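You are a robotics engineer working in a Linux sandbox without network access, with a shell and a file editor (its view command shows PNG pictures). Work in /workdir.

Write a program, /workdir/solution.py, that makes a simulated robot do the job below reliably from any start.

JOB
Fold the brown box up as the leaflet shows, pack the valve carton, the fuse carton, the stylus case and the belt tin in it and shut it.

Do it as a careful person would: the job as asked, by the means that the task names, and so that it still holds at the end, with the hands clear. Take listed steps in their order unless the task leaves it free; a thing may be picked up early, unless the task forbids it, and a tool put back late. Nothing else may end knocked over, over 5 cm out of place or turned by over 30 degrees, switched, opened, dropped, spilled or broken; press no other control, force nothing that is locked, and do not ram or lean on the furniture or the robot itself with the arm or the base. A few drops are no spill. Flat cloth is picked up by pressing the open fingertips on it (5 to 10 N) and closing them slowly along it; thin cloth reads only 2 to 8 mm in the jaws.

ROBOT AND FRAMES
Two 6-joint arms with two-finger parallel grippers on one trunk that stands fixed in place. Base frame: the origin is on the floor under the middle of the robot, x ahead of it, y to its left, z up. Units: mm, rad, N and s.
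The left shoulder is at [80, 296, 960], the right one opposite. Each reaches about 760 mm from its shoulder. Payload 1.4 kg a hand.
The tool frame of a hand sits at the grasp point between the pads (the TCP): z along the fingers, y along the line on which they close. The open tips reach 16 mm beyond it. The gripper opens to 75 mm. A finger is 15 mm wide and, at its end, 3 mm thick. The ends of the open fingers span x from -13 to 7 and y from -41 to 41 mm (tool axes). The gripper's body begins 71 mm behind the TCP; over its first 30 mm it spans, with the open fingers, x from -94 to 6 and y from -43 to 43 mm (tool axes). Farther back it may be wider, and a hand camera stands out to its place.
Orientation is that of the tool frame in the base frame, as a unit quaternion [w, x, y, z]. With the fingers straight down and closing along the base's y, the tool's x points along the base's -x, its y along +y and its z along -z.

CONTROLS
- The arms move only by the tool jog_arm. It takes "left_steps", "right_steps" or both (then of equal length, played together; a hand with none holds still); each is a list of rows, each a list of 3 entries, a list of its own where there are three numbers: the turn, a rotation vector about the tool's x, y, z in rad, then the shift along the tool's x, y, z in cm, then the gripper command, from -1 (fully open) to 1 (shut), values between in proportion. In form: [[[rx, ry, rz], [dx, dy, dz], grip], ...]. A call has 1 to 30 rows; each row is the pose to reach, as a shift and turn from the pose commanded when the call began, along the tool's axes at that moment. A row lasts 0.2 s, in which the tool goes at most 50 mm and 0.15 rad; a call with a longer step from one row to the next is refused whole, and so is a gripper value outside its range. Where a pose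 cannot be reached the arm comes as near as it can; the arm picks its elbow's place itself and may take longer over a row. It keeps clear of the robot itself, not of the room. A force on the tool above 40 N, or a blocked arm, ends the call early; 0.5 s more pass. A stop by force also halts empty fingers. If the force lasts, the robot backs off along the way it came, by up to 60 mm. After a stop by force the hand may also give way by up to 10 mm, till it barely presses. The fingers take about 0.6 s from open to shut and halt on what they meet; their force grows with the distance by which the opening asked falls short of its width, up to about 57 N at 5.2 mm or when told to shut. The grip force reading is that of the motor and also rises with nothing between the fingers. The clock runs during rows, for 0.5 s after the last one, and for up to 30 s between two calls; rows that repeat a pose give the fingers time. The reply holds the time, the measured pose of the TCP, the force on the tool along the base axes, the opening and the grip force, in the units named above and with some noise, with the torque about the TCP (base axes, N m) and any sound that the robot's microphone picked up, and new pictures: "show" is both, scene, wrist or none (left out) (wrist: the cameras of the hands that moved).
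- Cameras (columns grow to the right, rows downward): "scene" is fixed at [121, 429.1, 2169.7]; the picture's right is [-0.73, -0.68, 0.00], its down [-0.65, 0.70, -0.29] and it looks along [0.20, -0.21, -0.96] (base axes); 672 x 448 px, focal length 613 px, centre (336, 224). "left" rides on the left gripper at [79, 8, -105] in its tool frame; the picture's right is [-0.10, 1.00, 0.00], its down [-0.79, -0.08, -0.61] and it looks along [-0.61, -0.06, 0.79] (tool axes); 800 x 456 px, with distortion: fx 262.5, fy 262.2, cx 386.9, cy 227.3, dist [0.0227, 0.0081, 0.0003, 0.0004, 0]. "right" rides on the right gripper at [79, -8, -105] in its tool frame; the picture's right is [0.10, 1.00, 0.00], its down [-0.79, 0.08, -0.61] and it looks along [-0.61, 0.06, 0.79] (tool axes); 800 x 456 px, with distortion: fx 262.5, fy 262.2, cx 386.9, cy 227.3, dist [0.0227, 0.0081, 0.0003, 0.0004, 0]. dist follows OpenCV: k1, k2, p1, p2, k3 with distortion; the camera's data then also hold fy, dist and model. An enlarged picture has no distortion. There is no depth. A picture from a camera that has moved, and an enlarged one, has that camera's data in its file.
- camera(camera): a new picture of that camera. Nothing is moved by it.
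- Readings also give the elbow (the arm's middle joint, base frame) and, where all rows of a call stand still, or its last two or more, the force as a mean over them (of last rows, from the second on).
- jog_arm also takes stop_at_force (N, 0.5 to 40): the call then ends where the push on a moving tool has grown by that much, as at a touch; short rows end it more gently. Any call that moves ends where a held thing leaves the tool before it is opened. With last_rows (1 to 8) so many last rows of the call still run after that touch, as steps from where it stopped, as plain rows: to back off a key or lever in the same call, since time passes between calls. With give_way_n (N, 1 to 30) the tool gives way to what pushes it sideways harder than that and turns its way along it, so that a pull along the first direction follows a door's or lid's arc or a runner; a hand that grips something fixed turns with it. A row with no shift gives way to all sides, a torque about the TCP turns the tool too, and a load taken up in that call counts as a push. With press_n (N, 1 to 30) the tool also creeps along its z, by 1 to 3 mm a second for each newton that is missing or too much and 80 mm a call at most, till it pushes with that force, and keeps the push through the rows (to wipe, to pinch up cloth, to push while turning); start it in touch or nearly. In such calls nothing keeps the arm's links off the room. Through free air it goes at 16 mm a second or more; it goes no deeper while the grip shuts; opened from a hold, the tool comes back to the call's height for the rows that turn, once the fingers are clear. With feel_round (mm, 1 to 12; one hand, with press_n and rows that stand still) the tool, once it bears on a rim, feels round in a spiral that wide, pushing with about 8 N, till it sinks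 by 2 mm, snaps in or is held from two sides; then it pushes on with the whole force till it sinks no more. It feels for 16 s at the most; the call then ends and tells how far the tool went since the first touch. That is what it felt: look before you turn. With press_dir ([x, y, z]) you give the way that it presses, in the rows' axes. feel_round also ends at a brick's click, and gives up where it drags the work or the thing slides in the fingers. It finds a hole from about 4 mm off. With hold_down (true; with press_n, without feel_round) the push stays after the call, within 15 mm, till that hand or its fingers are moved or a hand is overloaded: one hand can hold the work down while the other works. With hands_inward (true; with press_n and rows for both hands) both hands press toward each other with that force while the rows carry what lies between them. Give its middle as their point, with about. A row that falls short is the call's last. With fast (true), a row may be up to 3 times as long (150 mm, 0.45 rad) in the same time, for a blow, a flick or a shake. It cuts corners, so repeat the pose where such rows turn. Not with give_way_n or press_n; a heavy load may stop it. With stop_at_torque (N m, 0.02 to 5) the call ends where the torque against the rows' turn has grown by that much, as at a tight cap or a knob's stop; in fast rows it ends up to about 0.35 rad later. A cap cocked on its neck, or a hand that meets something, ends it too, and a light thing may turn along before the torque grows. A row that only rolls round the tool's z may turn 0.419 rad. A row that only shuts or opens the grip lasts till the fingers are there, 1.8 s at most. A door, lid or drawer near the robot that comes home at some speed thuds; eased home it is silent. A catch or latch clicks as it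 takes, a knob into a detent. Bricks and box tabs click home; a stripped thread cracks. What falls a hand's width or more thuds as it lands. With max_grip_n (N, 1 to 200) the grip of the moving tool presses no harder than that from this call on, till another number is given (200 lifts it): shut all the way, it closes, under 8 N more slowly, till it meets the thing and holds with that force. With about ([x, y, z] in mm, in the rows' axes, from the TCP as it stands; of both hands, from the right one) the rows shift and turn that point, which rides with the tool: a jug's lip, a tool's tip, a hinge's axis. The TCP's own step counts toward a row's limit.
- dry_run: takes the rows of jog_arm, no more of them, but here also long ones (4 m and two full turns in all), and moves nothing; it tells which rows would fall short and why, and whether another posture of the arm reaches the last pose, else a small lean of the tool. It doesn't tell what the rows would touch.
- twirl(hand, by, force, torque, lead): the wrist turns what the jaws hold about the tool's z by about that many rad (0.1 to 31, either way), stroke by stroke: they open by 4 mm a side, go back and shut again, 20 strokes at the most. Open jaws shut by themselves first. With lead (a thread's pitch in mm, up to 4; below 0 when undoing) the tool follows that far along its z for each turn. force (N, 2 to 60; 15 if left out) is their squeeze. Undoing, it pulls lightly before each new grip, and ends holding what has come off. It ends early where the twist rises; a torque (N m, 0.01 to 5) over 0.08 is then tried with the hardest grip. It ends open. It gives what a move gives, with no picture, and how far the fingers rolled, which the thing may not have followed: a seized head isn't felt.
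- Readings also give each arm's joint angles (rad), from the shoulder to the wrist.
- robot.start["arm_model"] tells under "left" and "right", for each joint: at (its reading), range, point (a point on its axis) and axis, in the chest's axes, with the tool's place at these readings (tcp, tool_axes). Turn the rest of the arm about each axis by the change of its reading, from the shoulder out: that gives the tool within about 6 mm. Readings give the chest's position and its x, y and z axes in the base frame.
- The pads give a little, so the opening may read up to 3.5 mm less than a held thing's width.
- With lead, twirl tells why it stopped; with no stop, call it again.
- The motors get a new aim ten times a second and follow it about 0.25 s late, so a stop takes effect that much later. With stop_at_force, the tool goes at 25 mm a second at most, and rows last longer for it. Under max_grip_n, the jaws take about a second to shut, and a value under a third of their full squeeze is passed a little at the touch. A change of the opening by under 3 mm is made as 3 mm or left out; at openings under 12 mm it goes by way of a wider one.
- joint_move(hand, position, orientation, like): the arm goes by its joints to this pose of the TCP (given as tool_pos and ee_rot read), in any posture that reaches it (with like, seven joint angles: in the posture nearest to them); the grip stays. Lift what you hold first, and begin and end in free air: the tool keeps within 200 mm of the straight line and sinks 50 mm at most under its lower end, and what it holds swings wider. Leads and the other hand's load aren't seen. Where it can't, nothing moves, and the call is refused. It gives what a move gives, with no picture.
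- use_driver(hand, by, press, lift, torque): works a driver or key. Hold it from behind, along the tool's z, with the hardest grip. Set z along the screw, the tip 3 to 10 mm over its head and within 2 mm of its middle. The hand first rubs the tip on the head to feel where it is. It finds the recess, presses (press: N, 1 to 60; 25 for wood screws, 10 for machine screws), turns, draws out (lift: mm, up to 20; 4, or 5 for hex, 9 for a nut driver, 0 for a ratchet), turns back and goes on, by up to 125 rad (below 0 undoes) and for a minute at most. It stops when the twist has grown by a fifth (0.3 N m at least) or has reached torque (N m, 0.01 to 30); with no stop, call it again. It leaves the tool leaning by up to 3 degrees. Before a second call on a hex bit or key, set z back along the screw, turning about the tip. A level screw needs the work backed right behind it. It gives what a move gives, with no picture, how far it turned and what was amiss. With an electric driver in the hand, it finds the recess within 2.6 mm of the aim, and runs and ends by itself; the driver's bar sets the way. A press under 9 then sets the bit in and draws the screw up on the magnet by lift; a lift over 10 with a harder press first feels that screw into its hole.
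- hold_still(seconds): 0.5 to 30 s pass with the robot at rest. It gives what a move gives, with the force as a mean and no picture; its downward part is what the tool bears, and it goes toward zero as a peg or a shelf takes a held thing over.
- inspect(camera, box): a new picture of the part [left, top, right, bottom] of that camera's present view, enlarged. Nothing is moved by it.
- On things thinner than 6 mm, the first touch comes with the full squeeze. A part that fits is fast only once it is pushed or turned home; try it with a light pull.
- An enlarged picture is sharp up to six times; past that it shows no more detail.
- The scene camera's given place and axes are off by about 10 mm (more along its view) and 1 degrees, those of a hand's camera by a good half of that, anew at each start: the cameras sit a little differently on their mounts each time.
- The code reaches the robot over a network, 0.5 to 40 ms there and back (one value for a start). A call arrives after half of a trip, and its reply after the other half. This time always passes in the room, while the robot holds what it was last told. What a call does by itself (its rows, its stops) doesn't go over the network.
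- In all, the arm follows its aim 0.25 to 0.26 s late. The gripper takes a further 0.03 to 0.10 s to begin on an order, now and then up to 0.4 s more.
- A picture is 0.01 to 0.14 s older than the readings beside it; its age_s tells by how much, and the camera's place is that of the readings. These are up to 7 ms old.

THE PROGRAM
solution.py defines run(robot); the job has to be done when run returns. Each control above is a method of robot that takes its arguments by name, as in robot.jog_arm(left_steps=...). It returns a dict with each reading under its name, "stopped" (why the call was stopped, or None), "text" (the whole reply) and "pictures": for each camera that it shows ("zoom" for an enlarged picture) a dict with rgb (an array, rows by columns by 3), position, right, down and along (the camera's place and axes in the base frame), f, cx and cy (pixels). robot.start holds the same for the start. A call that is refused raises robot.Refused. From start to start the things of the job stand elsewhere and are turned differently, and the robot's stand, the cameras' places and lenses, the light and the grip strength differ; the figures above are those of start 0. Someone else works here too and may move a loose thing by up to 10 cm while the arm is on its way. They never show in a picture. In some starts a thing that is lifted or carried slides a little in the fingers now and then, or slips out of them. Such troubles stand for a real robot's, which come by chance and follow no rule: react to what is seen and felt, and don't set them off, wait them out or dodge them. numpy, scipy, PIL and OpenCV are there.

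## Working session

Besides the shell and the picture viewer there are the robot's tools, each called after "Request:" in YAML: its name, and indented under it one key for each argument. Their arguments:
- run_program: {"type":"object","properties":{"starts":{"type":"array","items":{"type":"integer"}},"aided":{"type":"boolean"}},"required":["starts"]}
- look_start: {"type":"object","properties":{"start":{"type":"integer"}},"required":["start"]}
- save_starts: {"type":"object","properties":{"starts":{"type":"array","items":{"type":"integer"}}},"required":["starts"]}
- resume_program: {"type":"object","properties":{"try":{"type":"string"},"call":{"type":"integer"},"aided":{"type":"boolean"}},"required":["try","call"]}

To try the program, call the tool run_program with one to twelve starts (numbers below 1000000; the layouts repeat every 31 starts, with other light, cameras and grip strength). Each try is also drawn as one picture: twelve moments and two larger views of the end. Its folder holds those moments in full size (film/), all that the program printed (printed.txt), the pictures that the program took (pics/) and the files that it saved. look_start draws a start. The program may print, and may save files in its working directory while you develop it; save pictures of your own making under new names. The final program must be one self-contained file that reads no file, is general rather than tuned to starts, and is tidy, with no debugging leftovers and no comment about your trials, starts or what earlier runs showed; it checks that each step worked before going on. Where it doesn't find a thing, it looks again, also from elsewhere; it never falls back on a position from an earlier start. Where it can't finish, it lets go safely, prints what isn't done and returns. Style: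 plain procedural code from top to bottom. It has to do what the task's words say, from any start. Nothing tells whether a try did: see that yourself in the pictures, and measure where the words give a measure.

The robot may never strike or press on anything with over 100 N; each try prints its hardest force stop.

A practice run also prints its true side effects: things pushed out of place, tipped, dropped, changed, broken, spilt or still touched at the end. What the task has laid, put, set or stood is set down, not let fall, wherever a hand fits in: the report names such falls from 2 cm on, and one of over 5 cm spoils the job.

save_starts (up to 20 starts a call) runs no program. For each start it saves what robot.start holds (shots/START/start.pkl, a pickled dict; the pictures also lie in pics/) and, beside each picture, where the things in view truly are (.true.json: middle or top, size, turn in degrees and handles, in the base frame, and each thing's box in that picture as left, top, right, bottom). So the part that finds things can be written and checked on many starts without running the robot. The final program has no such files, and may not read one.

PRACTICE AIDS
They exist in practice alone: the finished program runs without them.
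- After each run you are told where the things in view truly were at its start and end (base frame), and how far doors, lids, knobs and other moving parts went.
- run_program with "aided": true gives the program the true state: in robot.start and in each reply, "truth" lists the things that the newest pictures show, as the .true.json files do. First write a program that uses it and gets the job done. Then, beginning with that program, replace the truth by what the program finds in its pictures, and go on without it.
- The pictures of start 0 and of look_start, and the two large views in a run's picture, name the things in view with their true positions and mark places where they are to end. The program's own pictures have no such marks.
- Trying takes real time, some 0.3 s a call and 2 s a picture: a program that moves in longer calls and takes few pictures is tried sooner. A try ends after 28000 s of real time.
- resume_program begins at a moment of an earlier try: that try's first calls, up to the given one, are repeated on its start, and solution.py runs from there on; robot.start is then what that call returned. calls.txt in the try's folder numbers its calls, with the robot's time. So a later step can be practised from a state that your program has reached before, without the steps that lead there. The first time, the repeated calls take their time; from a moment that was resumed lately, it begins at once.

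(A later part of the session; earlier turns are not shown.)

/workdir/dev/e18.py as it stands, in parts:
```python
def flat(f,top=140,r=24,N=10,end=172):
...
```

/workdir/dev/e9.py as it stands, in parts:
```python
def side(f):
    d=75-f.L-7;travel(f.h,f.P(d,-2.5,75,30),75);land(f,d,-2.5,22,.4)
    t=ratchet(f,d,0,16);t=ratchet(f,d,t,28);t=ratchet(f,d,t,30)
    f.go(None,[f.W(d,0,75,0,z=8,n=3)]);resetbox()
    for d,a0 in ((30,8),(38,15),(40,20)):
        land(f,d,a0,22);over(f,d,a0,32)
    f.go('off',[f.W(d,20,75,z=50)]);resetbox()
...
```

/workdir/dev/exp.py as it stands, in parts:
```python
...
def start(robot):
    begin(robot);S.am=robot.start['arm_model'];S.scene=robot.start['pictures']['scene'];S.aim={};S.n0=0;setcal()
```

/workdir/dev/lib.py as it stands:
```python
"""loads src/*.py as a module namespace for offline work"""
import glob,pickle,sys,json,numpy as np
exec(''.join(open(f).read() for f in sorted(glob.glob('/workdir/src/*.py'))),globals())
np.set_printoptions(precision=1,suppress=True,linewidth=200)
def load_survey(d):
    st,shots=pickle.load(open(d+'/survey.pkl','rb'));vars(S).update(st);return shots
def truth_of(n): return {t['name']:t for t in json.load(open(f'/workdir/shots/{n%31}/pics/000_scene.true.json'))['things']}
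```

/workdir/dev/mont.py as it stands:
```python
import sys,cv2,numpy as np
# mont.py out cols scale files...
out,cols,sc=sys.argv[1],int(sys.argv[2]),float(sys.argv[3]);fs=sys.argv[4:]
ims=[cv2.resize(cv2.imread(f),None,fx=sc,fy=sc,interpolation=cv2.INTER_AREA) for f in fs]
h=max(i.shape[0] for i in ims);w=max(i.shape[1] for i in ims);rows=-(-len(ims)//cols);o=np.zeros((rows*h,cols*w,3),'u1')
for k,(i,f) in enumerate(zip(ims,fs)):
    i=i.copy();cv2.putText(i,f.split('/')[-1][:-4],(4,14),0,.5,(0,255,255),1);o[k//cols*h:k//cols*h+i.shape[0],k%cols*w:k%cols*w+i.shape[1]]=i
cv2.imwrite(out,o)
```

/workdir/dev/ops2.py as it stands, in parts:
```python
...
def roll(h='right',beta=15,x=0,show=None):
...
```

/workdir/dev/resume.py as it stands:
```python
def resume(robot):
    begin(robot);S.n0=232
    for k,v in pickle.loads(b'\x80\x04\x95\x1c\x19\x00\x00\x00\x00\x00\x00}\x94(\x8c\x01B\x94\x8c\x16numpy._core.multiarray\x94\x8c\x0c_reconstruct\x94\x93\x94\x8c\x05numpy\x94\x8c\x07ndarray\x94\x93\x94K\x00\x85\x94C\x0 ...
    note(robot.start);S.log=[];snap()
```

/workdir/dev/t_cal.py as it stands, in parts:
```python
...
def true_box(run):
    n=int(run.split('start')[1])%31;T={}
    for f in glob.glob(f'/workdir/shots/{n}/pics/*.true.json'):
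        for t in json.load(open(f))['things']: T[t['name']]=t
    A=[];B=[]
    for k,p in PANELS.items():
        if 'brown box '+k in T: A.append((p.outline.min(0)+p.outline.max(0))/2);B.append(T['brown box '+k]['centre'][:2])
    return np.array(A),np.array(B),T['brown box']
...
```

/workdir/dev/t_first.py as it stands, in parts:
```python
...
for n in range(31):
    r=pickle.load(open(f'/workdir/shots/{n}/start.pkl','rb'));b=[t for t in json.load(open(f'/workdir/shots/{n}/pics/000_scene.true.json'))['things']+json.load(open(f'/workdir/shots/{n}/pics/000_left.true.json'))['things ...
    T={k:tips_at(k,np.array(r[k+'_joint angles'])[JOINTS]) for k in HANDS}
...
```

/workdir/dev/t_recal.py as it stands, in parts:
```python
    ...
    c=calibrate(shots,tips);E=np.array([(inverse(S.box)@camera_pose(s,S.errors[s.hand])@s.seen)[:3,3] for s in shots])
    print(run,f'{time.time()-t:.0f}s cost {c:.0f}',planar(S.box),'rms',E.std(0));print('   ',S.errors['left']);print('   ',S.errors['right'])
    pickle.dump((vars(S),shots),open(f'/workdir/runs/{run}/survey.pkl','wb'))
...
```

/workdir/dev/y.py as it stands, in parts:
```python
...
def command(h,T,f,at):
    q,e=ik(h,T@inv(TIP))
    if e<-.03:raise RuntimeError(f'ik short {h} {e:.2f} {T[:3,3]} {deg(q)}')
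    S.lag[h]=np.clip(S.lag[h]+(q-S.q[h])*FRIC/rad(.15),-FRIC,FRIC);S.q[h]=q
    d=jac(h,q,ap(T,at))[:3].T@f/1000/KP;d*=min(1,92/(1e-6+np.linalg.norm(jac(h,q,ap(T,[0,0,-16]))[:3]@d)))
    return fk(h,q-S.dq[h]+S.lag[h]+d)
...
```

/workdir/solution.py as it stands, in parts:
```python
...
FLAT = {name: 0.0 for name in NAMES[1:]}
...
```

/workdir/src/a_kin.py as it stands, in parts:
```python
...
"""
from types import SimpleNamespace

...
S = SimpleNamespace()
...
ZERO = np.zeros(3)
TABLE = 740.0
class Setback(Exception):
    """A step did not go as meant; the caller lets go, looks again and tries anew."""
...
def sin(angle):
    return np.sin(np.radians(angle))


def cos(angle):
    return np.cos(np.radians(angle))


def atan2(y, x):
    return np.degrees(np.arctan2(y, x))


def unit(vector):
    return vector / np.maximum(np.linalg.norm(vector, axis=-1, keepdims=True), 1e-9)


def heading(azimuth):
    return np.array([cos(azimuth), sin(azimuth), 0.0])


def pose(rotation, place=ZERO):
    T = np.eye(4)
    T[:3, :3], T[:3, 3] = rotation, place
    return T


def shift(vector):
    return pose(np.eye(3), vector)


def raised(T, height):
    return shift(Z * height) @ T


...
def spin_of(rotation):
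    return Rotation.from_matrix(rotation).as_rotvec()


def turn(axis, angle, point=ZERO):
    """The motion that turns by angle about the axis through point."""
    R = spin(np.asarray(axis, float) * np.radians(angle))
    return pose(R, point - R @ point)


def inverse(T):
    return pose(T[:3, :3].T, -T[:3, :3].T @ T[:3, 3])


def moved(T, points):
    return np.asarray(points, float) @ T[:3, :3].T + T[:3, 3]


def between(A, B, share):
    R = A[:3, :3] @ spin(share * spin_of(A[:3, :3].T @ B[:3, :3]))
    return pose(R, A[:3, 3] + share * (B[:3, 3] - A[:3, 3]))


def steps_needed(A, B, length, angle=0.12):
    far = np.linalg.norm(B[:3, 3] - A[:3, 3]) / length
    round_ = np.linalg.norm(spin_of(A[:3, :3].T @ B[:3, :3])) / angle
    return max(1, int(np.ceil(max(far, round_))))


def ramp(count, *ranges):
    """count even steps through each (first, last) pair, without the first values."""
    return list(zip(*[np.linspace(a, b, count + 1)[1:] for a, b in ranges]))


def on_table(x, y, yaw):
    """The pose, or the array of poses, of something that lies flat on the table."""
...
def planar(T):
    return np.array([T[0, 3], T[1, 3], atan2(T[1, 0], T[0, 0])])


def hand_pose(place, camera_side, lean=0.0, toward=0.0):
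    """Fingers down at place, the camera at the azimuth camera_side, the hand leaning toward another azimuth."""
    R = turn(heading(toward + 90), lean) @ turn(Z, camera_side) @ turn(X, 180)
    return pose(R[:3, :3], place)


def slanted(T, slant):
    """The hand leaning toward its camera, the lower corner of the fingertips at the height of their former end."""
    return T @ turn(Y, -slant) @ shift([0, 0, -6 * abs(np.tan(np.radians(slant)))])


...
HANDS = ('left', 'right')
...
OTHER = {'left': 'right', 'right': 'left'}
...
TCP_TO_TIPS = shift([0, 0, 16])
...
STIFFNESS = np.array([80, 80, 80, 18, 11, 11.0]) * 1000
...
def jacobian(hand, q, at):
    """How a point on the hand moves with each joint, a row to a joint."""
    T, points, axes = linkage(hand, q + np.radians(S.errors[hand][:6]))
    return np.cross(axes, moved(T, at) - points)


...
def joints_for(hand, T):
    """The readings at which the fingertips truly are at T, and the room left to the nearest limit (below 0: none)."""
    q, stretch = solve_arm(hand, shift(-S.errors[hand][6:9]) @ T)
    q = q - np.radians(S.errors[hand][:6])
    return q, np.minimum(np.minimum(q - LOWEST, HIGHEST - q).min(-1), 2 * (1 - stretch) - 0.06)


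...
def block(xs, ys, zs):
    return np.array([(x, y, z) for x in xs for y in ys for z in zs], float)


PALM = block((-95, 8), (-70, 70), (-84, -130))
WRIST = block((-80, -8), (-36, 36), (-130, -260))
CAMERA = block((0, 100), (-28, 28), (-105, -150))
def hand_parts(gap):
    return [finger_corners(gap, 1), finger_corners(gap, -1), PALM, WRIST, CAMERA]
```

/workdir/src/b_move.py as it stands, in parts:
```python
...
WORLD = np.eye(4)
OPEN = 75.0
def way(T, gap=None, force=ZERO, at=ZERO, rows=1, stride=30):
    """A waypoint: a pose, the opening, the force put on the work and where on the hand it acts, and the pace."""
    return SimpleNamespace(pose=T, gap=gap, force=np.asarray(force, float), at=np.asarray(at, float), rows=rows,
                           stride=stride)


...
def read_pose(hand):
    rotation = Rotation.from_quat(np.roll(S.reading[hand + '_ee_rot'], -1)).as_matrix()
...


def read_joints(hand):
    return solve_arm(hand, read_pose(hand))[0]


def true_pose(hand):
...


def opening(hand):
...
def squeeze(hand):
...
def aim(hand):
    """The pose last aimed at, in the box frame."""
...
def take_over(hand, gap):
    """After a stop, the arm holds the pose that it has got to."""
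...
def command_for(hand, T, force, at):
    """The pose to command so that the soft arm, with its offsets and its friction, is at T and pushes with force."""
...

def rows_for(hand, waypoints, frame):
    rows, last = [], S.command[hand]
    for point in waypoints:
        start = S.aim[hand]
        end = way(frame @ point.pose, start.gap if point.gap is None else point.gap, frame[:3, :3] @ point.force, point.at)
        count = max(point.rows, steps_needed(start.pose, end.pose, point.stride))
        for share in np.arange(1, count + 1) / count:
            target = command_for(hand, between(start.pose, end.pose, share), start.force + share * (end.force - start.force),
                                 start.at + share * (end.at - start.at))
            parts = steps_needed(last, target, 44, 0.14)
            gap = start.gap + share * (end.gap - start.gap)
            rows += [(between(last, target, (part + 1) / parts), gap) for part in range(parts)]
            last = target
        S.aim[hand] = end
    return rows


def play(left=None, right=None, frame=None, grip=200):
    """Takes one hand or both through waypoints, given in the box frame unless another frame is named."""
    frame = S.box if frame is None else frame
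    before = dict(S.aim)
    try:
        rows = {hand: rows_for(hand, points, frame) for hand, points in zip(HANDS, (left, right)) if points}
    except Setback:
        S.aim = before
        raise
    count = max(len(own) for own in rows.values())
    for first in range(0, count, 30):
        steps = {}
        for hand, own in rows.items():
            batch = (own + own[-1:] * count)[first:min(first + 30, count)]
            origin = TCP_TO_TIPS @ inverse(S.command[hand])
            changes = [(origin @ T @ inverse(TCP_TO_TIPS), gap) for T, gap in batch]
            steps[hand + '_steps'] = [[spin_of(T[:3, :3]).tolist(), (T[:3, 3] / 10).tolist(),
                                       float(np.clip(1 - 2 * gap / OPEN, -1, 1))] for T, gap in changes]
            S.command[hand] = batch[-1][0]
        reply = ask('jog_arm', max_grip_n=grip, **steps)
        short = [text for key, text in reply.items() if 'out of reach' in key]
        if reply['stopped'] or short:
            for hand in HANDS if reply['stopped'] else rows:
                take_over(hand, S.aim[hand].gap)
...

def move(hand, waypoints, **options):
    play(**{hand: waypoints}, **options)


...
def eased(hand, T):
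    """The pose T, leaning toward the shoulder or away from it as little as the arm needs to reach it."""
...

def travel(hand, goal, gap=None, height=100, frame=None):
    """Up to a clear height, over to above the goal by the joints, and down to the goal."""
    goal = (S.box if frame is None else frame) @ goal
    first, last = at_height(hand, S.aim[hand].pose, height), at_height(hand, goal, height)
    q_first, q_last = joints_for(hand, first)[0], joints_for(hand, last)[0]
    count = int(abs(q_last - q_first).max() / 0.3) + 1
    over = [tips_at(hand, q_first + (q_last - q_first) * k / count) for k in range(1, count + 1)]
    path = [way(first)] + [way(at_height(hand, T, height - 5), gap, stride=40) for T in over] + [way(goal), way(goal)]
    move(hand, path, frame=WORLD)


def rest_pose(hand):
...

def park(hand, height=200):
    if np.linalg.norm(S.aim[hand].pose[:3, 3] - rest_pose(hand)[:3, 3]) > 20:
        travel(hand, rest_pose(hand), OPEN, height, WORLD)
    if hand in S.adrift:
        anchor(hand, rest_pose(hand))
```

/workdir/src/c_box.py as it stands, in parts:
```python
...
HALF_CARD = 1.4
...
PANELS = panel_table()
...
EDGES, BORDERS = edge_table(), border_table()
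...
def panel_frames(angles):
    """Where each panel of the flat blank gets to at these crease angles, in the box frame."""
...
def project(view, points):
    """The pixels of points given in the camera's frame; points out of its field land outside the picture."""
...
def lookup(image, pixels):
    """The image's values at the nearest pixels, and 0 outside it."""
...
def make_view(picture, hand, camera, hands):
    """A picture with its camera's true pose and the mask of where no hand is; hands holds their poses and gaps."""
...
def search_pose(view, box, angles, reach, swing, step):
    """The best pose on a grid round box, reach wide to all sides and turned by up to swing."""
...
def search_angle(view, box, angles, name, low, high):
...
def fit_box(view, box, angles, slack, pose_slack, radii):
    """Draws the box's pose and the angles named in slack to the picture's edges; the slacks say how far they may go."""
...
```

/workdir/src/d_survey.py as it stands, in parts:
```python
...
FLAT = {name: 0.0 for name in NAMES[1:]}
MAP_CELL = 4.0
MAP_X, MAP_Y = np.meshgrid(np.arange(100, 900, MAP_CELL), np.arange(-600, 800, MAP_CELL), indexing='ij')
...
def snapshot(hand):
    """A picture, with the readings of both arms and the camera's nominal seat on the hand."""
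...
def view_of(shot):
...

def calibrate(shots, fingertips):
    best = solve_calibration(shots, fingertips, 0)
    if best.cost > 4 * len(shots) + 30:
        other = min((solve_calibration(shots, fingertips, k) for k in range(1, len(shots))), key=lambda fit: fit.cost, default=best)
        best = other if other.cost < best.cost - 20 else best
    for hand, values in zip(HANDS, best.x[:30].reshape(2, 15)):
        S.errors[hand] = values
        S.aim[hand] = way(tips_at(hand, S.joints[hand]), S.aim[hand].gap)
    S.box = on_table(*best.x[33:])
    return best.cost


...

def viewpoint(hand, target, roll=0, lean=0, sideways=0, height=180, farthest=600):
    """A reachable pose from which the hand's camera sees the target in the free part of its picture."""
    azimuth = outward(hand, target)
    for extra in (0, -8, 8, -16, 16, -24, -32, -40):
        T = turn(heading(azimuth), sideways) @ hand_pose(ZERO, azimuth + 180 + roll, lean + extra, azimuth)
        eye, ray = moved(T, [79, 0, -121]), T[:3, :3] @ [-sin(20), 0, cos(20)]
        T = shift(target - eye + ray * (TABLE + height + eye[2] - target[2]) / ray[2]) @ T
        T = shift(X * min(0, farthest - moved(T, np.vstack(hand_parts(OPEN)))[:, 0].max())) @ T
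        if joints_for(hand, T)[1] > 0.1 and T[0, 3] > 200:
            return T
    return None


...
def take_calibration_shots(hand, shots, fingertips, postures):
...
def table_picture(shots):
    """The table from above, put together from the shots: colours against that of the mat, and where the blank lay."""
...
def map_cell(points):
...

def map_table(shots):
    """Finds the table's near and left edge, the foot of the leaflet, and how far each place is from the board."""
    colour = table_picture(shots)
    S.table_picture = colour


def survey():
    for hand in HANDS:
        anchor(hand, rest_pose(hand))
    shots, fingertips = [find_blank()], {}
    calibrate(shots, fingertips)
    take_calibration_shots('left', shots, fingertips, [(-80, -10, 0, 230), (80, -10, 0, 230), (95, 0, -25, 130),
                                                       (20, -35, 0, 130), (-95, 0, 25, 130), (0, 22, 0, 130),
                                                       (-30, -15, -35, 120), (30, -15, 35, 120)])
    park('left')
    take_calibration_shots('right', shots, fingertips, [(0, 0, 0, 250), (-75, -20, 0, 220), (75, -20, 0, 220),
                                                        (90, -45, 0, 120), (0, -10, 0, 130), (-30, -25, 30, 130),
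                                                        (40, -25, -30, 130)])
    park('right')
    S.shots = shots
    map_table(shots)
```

```bash
cd /workdir; python3 - <<'EOF'
p='/workdir/src/d_survey.py';s=open(p).read()
a=s.index('def map_table');b=s.index('def survey')
s=s[:a]+'''def border_of_mat(brown, places, low, high):
    """Between low and high, the place at which the wooden rim gives way to the mat; a row of brown to each place."""
    step = np.nanmean(np.nan_to_num(np.roll(brown, 2, 0) + np.roll(brown, 4, 0) - np.roll(brown, -2, 0) - np.roll(brown, -4, 0)), 1)
    sharp = np.nan_to_num(np.roll(brown, 1, 0) - np.roll(brown, -1, 0)).mean(1)
    return places[np.argmax((step + sharp) * (places > low) * (places < high))]


def foot_of_leaflet(colour):
    """The middle and the azimuth of the line along which the leaflet stands on the mat."""
    light = np.nan_to_num(np.clip(colour[..., 2], 1, 1.6), nan=1)
    x, y = np.mgrid[520:860:4, -100:480:20].reshape(2, -1, 1)
    along, best = np.linspace(-200, 200, 30), (-np.inf,)
    for yaw in range(-24, 25, 2):
        line = np.dstack([x - along * sin(yaw), y + along * cos(yaw)])
        step = sum(np.sign(k) * lookup(light, map_cell(line + [k, 0])) for k in (-12, -5, 5, 12)).mean(1)
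        best = max(best, (step.max(), x[step.argmax(), 0], y[step.argmax(), 0], yaw))
    return best[1:]


def distance_from(mask):
    """How far each cell of the map lies outside the mask; below 0 inside it."""
    outside, inside = (cv2.distanceTransform(cells.astype('u1'), cv2.DIST_L2, 5) for cells in (~mask, mask))
    return (outside - inside - 0.5 * np.sign(outside - inside)) * MAP_CELL


def map_table(colour):
    """Finds the table's near and left edge, and how far each place is from the board and from the leaflet."""
    x, y, _ = planar(S.box)
    brown = np.clip(np.log(colour[..., 0] / colour[..., 2]) / 0.5, 0, 1)
    near = border_of_mat(brown[:, abs(MAP_Y[0] - y - 60) < 260], MAP_X[:, 0], 200, x - 60)
    left = -border_of_mat(brown[(MAP_X[:, 0] > near) & (MAP_X[:, 0] < near + 340), ::-1].T, -MAP_Y[0, ::-1], -760, -y - 200)
    S.near_edge, S.left_edge = near - MAT_RIM, left + MAT_RIM
    foot_x, foot_y, yaw = foot_of_leaflet(colour)
    behind = (MAP_X - foot_x) * cos(yaw) + (MAP_Y - foot_y) * sin(yaw)
    S.from_leaflet = distance_from((behind > 0) & (abs(MAP_Y - foot_y) < 240))
    S.farthest = foot_x - 215 * abs(sin(yaw)) - 20
    wood = (np.nan_to_num(brown, nan=1) > 0.55) | (np.nanmax(abs(np.log(np.nan_to_num(colour, nan=1))), 2) > 0.7)
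    wood &= (MAP_X > near + 6) & (MAP_Y < y - 100) & (behind < -10)
    wood = cv2.morphologyEx(wood.astype('u1'), cv2.MORPH_OPEN, np.ones((4, 4), 'u1'))
    board = np.maximum.accumulate(wood[:, ::-1], 1)[:, ::-1] > 0
    first = np.searchsorted(MAP_X[:, 0], near + 12)
    board[first - 12:first] = board[first]
    S.from_board = distance_from(board)


'''+s[b:]
s=s.replace("MAP_CELL = 4.0","MAT_RIM = 28.0\nMAP_CELL = 4.0").replace("    S.shots = shots\n    map_table(shots)","    map_table(table_picture(shots))")
s=s.replace("height=180, farthest=600):","height=180):").replace("min(0, farthest - moved","min(0, S.farthest - moved")
s=s.replace("""    calibrate(shots, fingertips)
    take_calibration_shots('left'""","""    calibrate(shots, fingertips)
    S.farthest = moved(S.box, EDGES.point)[:, 0].max()
    take_calibration_shots('left'""")
open(p,'w').write(s)
EOF
cat > dev/t_map.py <<'EOF'
exec(open('/workdir/dev/lib.py').read())
def draw(c):
    im=cv2.resize(np.clip(np.nan_to_num(c)*90,0,255).astype('u1')[...,::-1],None,fx=2,fy=2,interpolation=cv2.INTER_NEAREST).copy()
    for m,col in ((S.from_board<0,(0,0,255)),(S.from_leaflet<0,(255,0,0)),((MAP_X>S.near_edge)&(MAP_Y<S.left_edge),(0,255,0))):
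        cv2.drawContours(im,cv2.findContours(np.kron(m,np.ones((2,2))).astype('u1'),cv2.RETR_LIST,cv2.CHAIN_APPROX_NONE)[0],-1,col,1)
    return im[::-1,::-1]
if __name__=='__main__':
  for run in sys.argv[1:]:
    shots=load_survey('/workdir/runs/'+run);n=int(run.split('start')[1]);c=table_picture(shots);map_table(c);print(n,S.near_edge,S.left_edge,S.farthest);cv2.imwrite(f'/tmp/map{n}.png',draw(c))
EOF
python3 dev/t_map.py 071_start0 071_start4 071_start11 071_start24; python3 dev/mont.py pics/m.png 2 1 /tmp/map0.png /tmp/map4.png /tmp/map11.png /tmp/map24.png; cat dev/survey.py
```

```text
0 344.0 608.0 732.4966082089622
4 344.0 568.0 760.0
11 292.0 404.0 644.4966082089622
24 340.0 412.0 730.66564180161
import sys,pickle,json,numpy as np,cv2
def rect(p,x0,x1,y0,y1,s,z=740):
    X,Y=np.meshgrid(np.arange(x1,x0,-s),np.arange(y1,y0,-s),indexing='ij');D=np.stack([X,Y,X*0+z],-1)-p['position']
    zc=D@p['along'];x=D@p['right']/zc;y=D@p['down']/zc
    if 'dist' in p:
        k1,k2,p1,p2,k3=p['dist'];r=x*x+y*y;f=1+k1*r+k2*r*r;x,y=x*f,y*f
    return cv2.remap(p['rgb'],(x*p['f']+p['cx']-.5).astype('f4'),(y*p.get('fy',p['f'])+p['cy']-.5).astype('f4'),cv2.INTER_LINEAR)
ims=[]
for n in map(int,sys.argv[1:]):
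    st=pickle.load(open(f'shots/{n}/start.pkl','rb'));s=3.2;im=rect(st['pictures']['scene'],100,900,-500,700,s)[...,::-1].copy()
    for x in range(200,900,100):cv2.line(im,(0,int((900-x)/s)),(8,int((900-x)/s)),(255,255,255))
    for y in (300,0,-300):cv2.circle(im,(int((700-y)/s),int((900-300)/s)),2,(255,255,0),-1)
    cv2.putText(im,str(n),(10,18),0,.6,(0,255,255),2);ims.append(im)
while len(ims)%4:ims.append(ims[0]*0)
cv2.imwrite('pics/m.png',np.vstack([np.hstack(ims[i:i+4]) for i in range(0,len(ims),4)]))
```

View /workdir/pics/m.png

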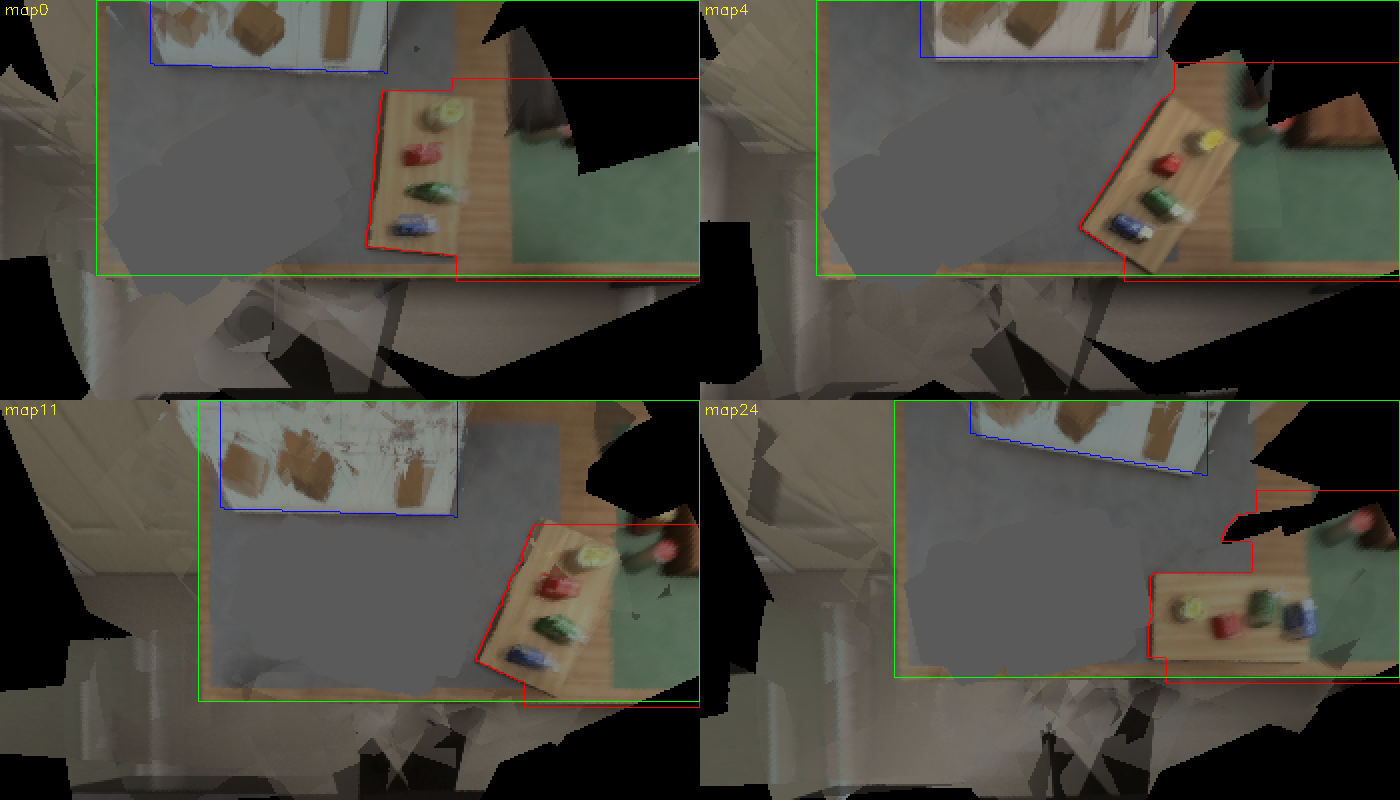

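```bash
cd /workdir; cat > dev/layouts.py <<'EOF'
__name__='x';exec(open('/workdir/dev/t_map.py').read())
def things(n):
    T={}
    for f in glob.glob(f'/workdir/shots/{n}/pics/*.true.json'):
        for t in json.load(open(f))['things']: T[t['name']]=t
    return T
ITEMS_=('valve carton','fuse carton','stylus case','belt tin')
T=things(24);Bd=on_table(*T['order board']['centre'][:2],T['order board']['yaw']);rel={k:inverse(Bd)@on_table(*T[k]['centre'][:2],T[k]['yaw']) for k in ITEMS_}
out={};ims=[]
for n in range(31):
    T=things(n);b=T['brown box'];S.box=on_table(*b['centre'][:2],b['yaw'])@shift([0,1.9,0]);p=pickle.load(open(f'/workdir/shots/{n}/start.pkl','rb'))['pictures']['scene']
    cam=pose(np.array([p['right'],p['down'],p['along']]).T,p['position']);v=make_view(p,'scene',cam,{})
    g=search_pose(v,S.box,FLAT,50,3,5);v.pose=S.box@inverse(g)@cam
    c=lookup(cv2.GaussianBlur(v.rgb,(0,0),.7),project(v,moved(inverse(v.pose),np.dstack([MAP_X,MAP_Y,MAP_X*0+TABLE]))))+3
    blank=np.zeros(MAP_X.shape,'u1')
    for pn in PANELS.values(): cv2.fillPoly(blank,[np.rint(map_cell(moved(S.box,np.c_[pn.outline,pn.outline[:,0]*0]))).astype('i4')],1)
    apart=cv2.distanceTransform(1-blank,cv2.DIST_L2,3)*4;rb=c[(apart>8)&(apart<40)&(MAP_X>S.box[0,3])];br=rb[:,0]/rb[:,2];c=c/np.median(rb[br<=np.median(br)],0);c[apart<9]=1
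    map_table(c)
    Bs=[on_table(*T[k]['centre'][:2],T[k]['yaw'])@inverse(rel[k]) for k in ITEMS_ if k in T]
    Bd=on_table(*T['order board']['centre'][:2],T['order board']['yaw']) if 'order board' in T else Bs[0] if Bs else None
    if Bd is not None:
        m=np.zeros(MAP_X.shape,'u1');cv2.fillPoly(m,[np.rint(map_cell(moved(Bd,[(85,155,0),(-85,155,0),(-85,-155,0),(85,-155,0)]))).astype('i4')],1);S.from_board=distance_from(np.maximum.accumulate(m[:,::-1],1)[:,::-1]>0)
    out[n]=dict({k:getattr(S,k) for k in ('box','near_edge','left_edge','from_board','from_leaflet','farthest')},items={k:Bd@rel[k] for k in ITEMS_} if Bd is not None else {})
    im=cv2.resize(draw(c),None,fx=.36,fy=.36,interpolation=cv2.INTER_AREA).copy();cv2.putText(im,str(n),(3,14),0,.5,(0,255,255),1);ims.append(im);print(n,S.near_edge,S.left_edge,round(S.farthest),len(Bs),end=' | ')
pickle.dump(out,open('/workdir/dev/layouts.pkl','wb'))
while len(ims)%6:ims.append(ims[0]*0)
cv2.imwrite('/workdir/pics/m.png',np.vstack([np.hstack(ims[i:i+6]) for i in range(0,len(ims),6)]))
EOF
python3 dev/layouts.py
```

```text
0 340.0 608.0 713 4 | 1 248.0 564.0 613 4 | 2 240.0 508.0 656 4 | 3 236.0 560.0 616 4 | 4 340.0 560.0 752 4 | 5 244.0 404.0 633 4 | 6 244.0 560.0 664 4 | 7 292.0 568.0 651 4 | 8 244.0 456.0 656 4 | 9 292.0 464.0 656 4 | 10 240.0 516.0 599 4 | 11 292.0 408.0 636 4 | 12 244.0 608.0 612 4 | 13 296.0 512.0 623 4 | 14 240.0 616.0 630 4 | 15 288.0 464.0 716 4 | 16 284.0 508.0 709 4 | 17 292.0 452.0 622 4 | 18 244.0 456.0 604 4 | 19 184.0 616.0 580 4 | 20 304.0 456.0 682 4 | 21 340.0 512.0 724 4 | 22 288.0 508.0 674 4 | 23 240.0 412.0 648 4 | 24 336.0 412.0 715 4 | 25 192.0 512.0 613 4 | 26 192.0 552.0 556 4 | 27 340.0 512.0 732 4 | 28 292.0 564.0 724 4 | 29 292.0 508.0 675 4 | 30 240.0 416.0 630 4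 | 
```

View /workdir/pics/m.png

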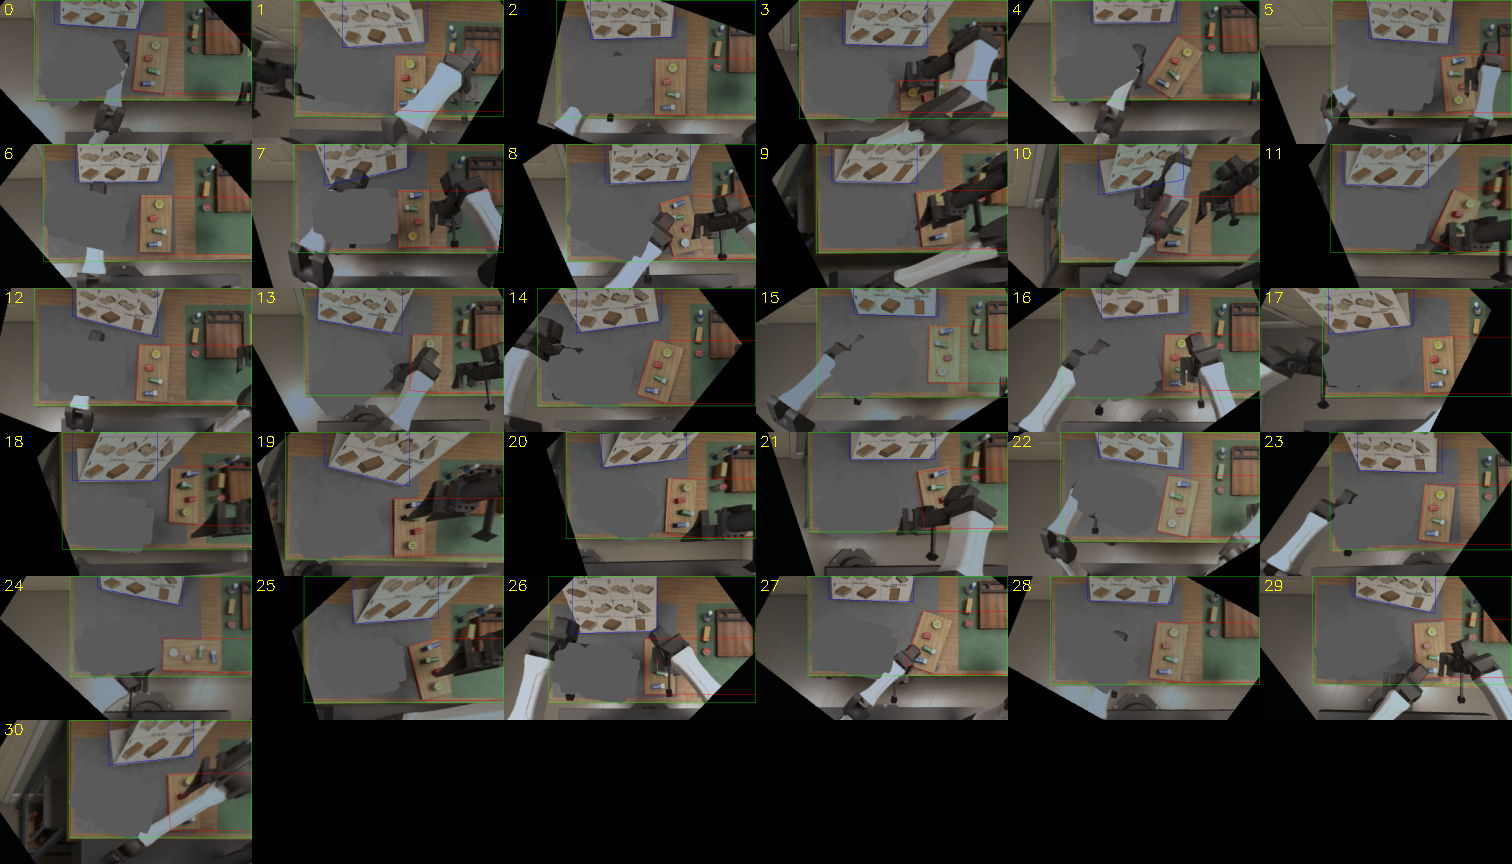

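```bash
cd /workdir; python3 - <<'EOF'
p='/workdir/src/d_survey.py';s=open(p).read()
s=s.replace("MAP_X[:, 0], 200, x - 60)","MAP_X[:, 0], 180, x - 60)")
open(p,'w').write(s)
p='/workdir/src/b_move.py';s=open(p).read()
a=s.index('def rows_for');b=s.index('def move(')
s=s[:a]+'''def rows_for(hand, waypoints, frame):
    rows = []
    for point in waypoints:
        start = S.aim[hand]
        end = way(frame @ point.pose, start.gap if point.gap is None else point.gap, frame[:3, :3] @ point.force, point.at)
        count = max(point.rows, steps_needed(start.pose, end.pose, point.stride))
        for share in np.arange(1, count + 1) / count:
            target = command_for(hand, between(start.pose, end.pose, share), start.force + share * (end.force - start.force),
                                 start.at + share * (end.at - start.at))
            rows.append((target, start.gap + share * (end.gap - start.gap)))
        S.aim[hand] = end
    return rows


def send(rows, grip):
    """Sends as many of the rows (a pose and a gap for each hand) as fit in a call; tells how many were carried out."""
    steps, served = {hand: [] for hand in rows[0]}, []
    origin = {hand: TCP_TO_TIPS @ inverse(S.command[hand]) for hand in steps}
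    for index, row in enumerate(rows):
        parts = max(steps_needed(S.command[hand], T, 44, 0.14) for hand, (T, _) in row.items())
        if len(served) + parts > 30:
            break
        for hand, (T, gap) in row.items():
            for part in range(1, parts + 1):
                change = origin[hand] @ between(S.command[hand], T, part / parts) @ inverse(TCP_TO_TIPS)
                steps[hand].append([spin_of(change[:3, :3]).tolist(), (change[:3, 3] / 10).tolist(),
                                    float(np.clip(1 - 2 * gap / OPEN, -1, 1))])
            S.command[hand] = T
        served += [index] * parts
    reply = ask('jog_arm', max_grip_n=grip, **{hand + '_steps': own for hand, own in steps.items()})
    trouble = reply['stopped'] or ' '.join(str(text) for key, text in reply.items() if 'out of reach' in key)
    if not trouble:
        return served[-1] + 1
    for hand in HANDS if reply['stopped'] else steps:
        S.command[hand] = read_pose(hand)
        S.adrift.add(hand)
    row = re.search(r'row (\\d+)', trouble)
    if 'left the tool' in trouble and not S.carrying:
        return served[min(int(row[1]), len(served)) - 1 if row else -1]
    for hand in S.adrift:
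        take_over(hand, S.aim[hand].gap)
    raise Setback(f'a move ended early: {trouble}')


def play(left=None, right=None, frame=None, grip=200):
    """Takes one hand or both through waypoints, given in the box frame unless another frame is named."""
    frame = S.box if frame is None else frame
    before = dict(S.aim)
    try:
        own = {hand: rows_for(hand, points, frame) for hand, points in zip(HANDS, (left, right)) if points}
    except Setback:
        S.aim = before
        raise
    rows = [{hand: own[hand][min(index, len(own[hand]) - 1)] for hand in own} for index in range(max(map(len, own.values())))]
    for _ in range(len(rows) + 3):
        rows = rows[send(rows, grip):]
        if not rows:
            return
    raise Setback('a move was stopped again and again')


'''+s[b:]
s=s.replace('''def travel(hand, goal, gap=None, height=100, frame=None):
    """Up to a clear height, over to above the goal by the joints, and down to the goal."""
    goal = (S.box if frame is None else frame) @ goal
''','''def travel(hand, goal, gap=None, height=None, frame=None):
    """Up to a clear height, over to above the goal by the joints, and down to the goal."""
    goal, height = (S.box if frame is None else frame) @ goal, height or clear_height()
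''')
s=s.replace('''def park(hand, height=200):
    if np.linalg.norm(S.aim[hand].pose[:3, 3] - rest_pose(hand)[:3, 3]) > 20:
        travel(hand, rest_pose(hand), OPEN, height, WORLD)
''','''def park(hand):
    if np.linalg.norm(S.aim[hand].pose[:3, 3] - rest_pose(hand)[:3, 3]) > 20:
        travel(hand, rest_pose(hand), OPEN, max(130, clear_height()), WORLD)
''')
s=s.rstrip('\n')+'''


def set_jaws(hand, gap, rows=3):
    move(hand, [way(aim(hand), gap), way(aim(hand), rows=rows)])


def clamp(hand, least, most, what):
    """Shuts the jaws hard, and makes sure that they hold something of a thickness between least and most."""
    set_jaws(hand, 0)
    if squeeze(hand) < 20:
        set_jaws(hand, opening(hand) + 10, 2)
        set_jaws(hand, 0, 5)
    if not least <= opening(hand) <= most or squeeze(hand) < 20:
        raise Setback(f'the {hand} hand did not get hold of the {what}')


def let_go(hand, gap):
    set_jaws(hand, gap, 2)
    if opening(hand) < gap - 5:
        set_jaws(hand, gap + 5, 6)
    if opening(hand) < gap - 5:
        raise Setback(f'the {hand} hand did not open')


def backed_out(T, length):
    return T @ shift([0, 0, -length])


'''
open(p,'w').write(s)
p='/workdir/src/a_kin.py';s=open(p).read()
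s=s.replace("from types import","import re\nfrom types import").replace("PALM = block((-95, 8), (-70, 70), (-84, -130))","PALM = block((-95, 8), (-60, 60), (-84, -130))")
open(p,'w').write(s)
EOF
cat > src/e_plan.py <<'EOF'
# ---------------------------------------------------------------- keeping track of the box, and placing it for a step

PLACES = np.mgrid[250:581:12, -20:421:12, -80:61:7].reshape(3, -1).T.astype(float)
BALANCE = [(-22, 25), (22, 25), (-22, 85), (22, 85)]
AMPLE = 30.0


def box_corners():
    frames = panel_frames(S.angles)
    return np.vstack([moved(frame, np.c_[panel.outline, np.full(len(panel.outline), HALF_CARD)])
                      for frame, panel in zip(frames, PANELS.values())])


def clear_height():
    return max(95, box_corners()[:, 2].max() + 45)


def match_box(view, doubtful, reach, swing, step):
    """The fit of the box to a view, after a search for its pose and for the angles of the doubtful panels."""
    box, angles = search_pose(view, S.box, S.angles, reach, swing, step), dict(S.angles)
    slack = {name: 10 if name in doubtful else 4 for name in angles if name in doubtful or angles[name] > 3}
    box = fit_box(view, box, angles, {}, [10, 10, 3, 0.5, 0.5, 3], (8, 5)).box
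    for name, (low, high) in doubtful.items():
        angles[name] = search_angle(view, box, angles, name, low, high)
    return fit_box(view, box, angles, slack, [10, 10, 3, 0.5, 0.5, 3], (7, 5, 4, 3, 3))


def look(hand='left', focus=(0, 20), doubtful=None):
    """Finds the box's pose and its panels' angles anew; doubtful gives a range for those that may have changed much."""
    doubtful, placed = doubtful or {}, False
    park(OTHER[hand])
    for roll, extra in ((0, 0), (65, 20), (-65, 20), (0, 90), (40, 100)):
        T = viewpoint(hand, moved(S.box, [*focus, 0]), roll, height=max(160, clear_height() + 10) + extra)
        if T is None:
            continue
        travel(hand, T, OPEN, frame=WORLD)
        view = view_of(snapshot(hand))
        for search in ((16, 4, 4), (130, 40, 8)):
            fit = match_box(view, doubtful, *search)
            if fit.match > 0.5 and fit.support > 35 and fit.place_doubt < 1.5:
                S.box, placed = on_table(*planar(fit.box)), True
                S.angles.update({name: fit.angles[name] for name, doubt in fit.doubt.items() if doubt < 3})
                doubtful = {name: span for name, span in doubtful.items() if fit.doubt[name] >= 3}
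                break
        if placed and not doubtful:
            return
    if not placed:
        raise Setback('the box was not made out')


def clearance(points):
    """How far points keep from the board, the things on it, the leaflet and the robot's stand."""
    cells, height = map_cell(points), points[..., 2] - TABLE
    board = lookup(S.from_board, cells)
    return np.min([np.maximum(board - 3, 3 * (height - 13)), np.maximum(board + 15, 3 * (height - 36)),
                   lookup(S.from_leaflet, cells) - 12, np.maximum(points[..., 0] - 172, height - 170)], 0).min(-1)


def placed_at(boxes, points):
    return np.asarray(points, float) @ np.swapaxes(boxes[:, :3, :3], 1, 2) + boxes[:, None, :3, 3]


def footing(boxes, rests):
    """How far within the table's edges these points of the box are."""
    points = placed_at(boxes, [(x, y, 0) for x, y in rests])
    return np.minimum(points[..., 0] - S.near_edge, S.left_edge - points[..., 1]).min(-1) - 6


def leeway(boxes, hand, point):
    """The margin that a waypoint has at each of these poses of the box, of reach and of clearance, in mm."""
    T = boxes @ point.pose
    corners = np.vstack(hand_parts(point.gap or 0)[:3] + [CAMERA])
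    return np.minimum(200 * (joints_for(hand, T)[1] - 0.02), clearance(placed_at(T, corners[::2] if len(T) > 999 else corners)))


def plan(left=(), right=(), rests=(), worth=0, **choices):
    """What a step asks of the box's place: the hands' waypoints, and the points that must lie on the table."""
    return SimpleNamespace(ways=[('left', point) for point in left] + [('right', point) for point in right],
                           rests=BALANCE + list(rests), worth=worth, **choices)


def margins(places, wish):
    boxes = on_table(*places.T)
    margin = np.minimum(footing(boxes, wish.rests), AMPLE)
    alive = np.flatnonzero(margin > -15)
    margin[alive] = np.minimum(margin[alive], clearance(placed_at(boxes[alive], box_corners())) + 4)
    for hand, point in wish.ways:
        alive = alive[margin[alive] > -15]
        margin[alive] = np.minimum(margin[alive], leeway(boxes[alive], hand, point))
    return margin


def best_place(wishes, turnable):
    """The wish and the place for the box that leave the widest margin for the shortest way."""
    here = planar(S.box)
    far, twist = np.hypot(*(PLACES - here)[:, :2].T), abs(PLACES[:, 2] - here[2])
    keep = turnable | (twist < 3.6 + 0.08 * far)
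    places, cost = PLACES[keep], (far / 30 + twist / 10)[keep]
    corners = box_corners()
    tightest = min(3, clearance(placed_at(S.box[None], corners))[0] - 1)
    best = (-np.inf, None, None, None)
    for wish in wishes:
        if wish.worth + AMPLE > best[0]:
            margin = margins(places, wish)
            score = np.where(margin > -15, margin - cost + wish.worth, -np.inf)
            for index in np.argsort(-score)[:200]:
                on_the_way = on_table(*(here + np.outer([0.2, 0.4, 0.6, 0.8], places[index] - here)).T)
                if score[index] > best[0] and clearance(placed_at(on_the_way, corners)).min() > tightest:
                    best = (score[index], wish, places[index], margin[index])
    return best[1:]


def slide_to(hand, place, point, share=1.0):
    """With the hand at a waypoint of the box, takes the box that share of the way to a place."""
    here = planar(S.box)
    goal = here + share * (place - here)
    count = 1 + int(max(np.hypot(*(goal - here)[:2]) / 18, abs(goal - here)[2] / 4))
    stations = on_table(*np.linspace(here, goal, count + 1).T)
    drag = 0.35 * abs(point.force[2]) * unit(np.r_[(goal - here)[:2], 0])
    move(hand, [way(box @ point.pose, None, point.force + drag, point.at) for box in stations]
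         + [way(stations[-1] @ point.pose, None, point.force, point.at, rows=2)], frame=WORLD)
    S.box = stations[-1]


def reachable_share(hand, place, points):
    """How much of the way to a place the hand can follow the box, and its least margin on that stretch."""
    here, shares = planar(S.box), np.linspace(0, 1, 11)
    boxes = on_table(*(here + np.outer(shares, place - here)).T)
    margin = np.minimum.accumulate(np.min([leeway(boxes, hand, point) for point in points], 0))
    return (shares[margin > 0][-1], margin[margin > 0][-1]) if margin[0] > 0 else (0, 0)


def side_grip(angle, y=0, camera_side=90, slant=0):
    """The left side between the fingers, when it stands at this angle."""
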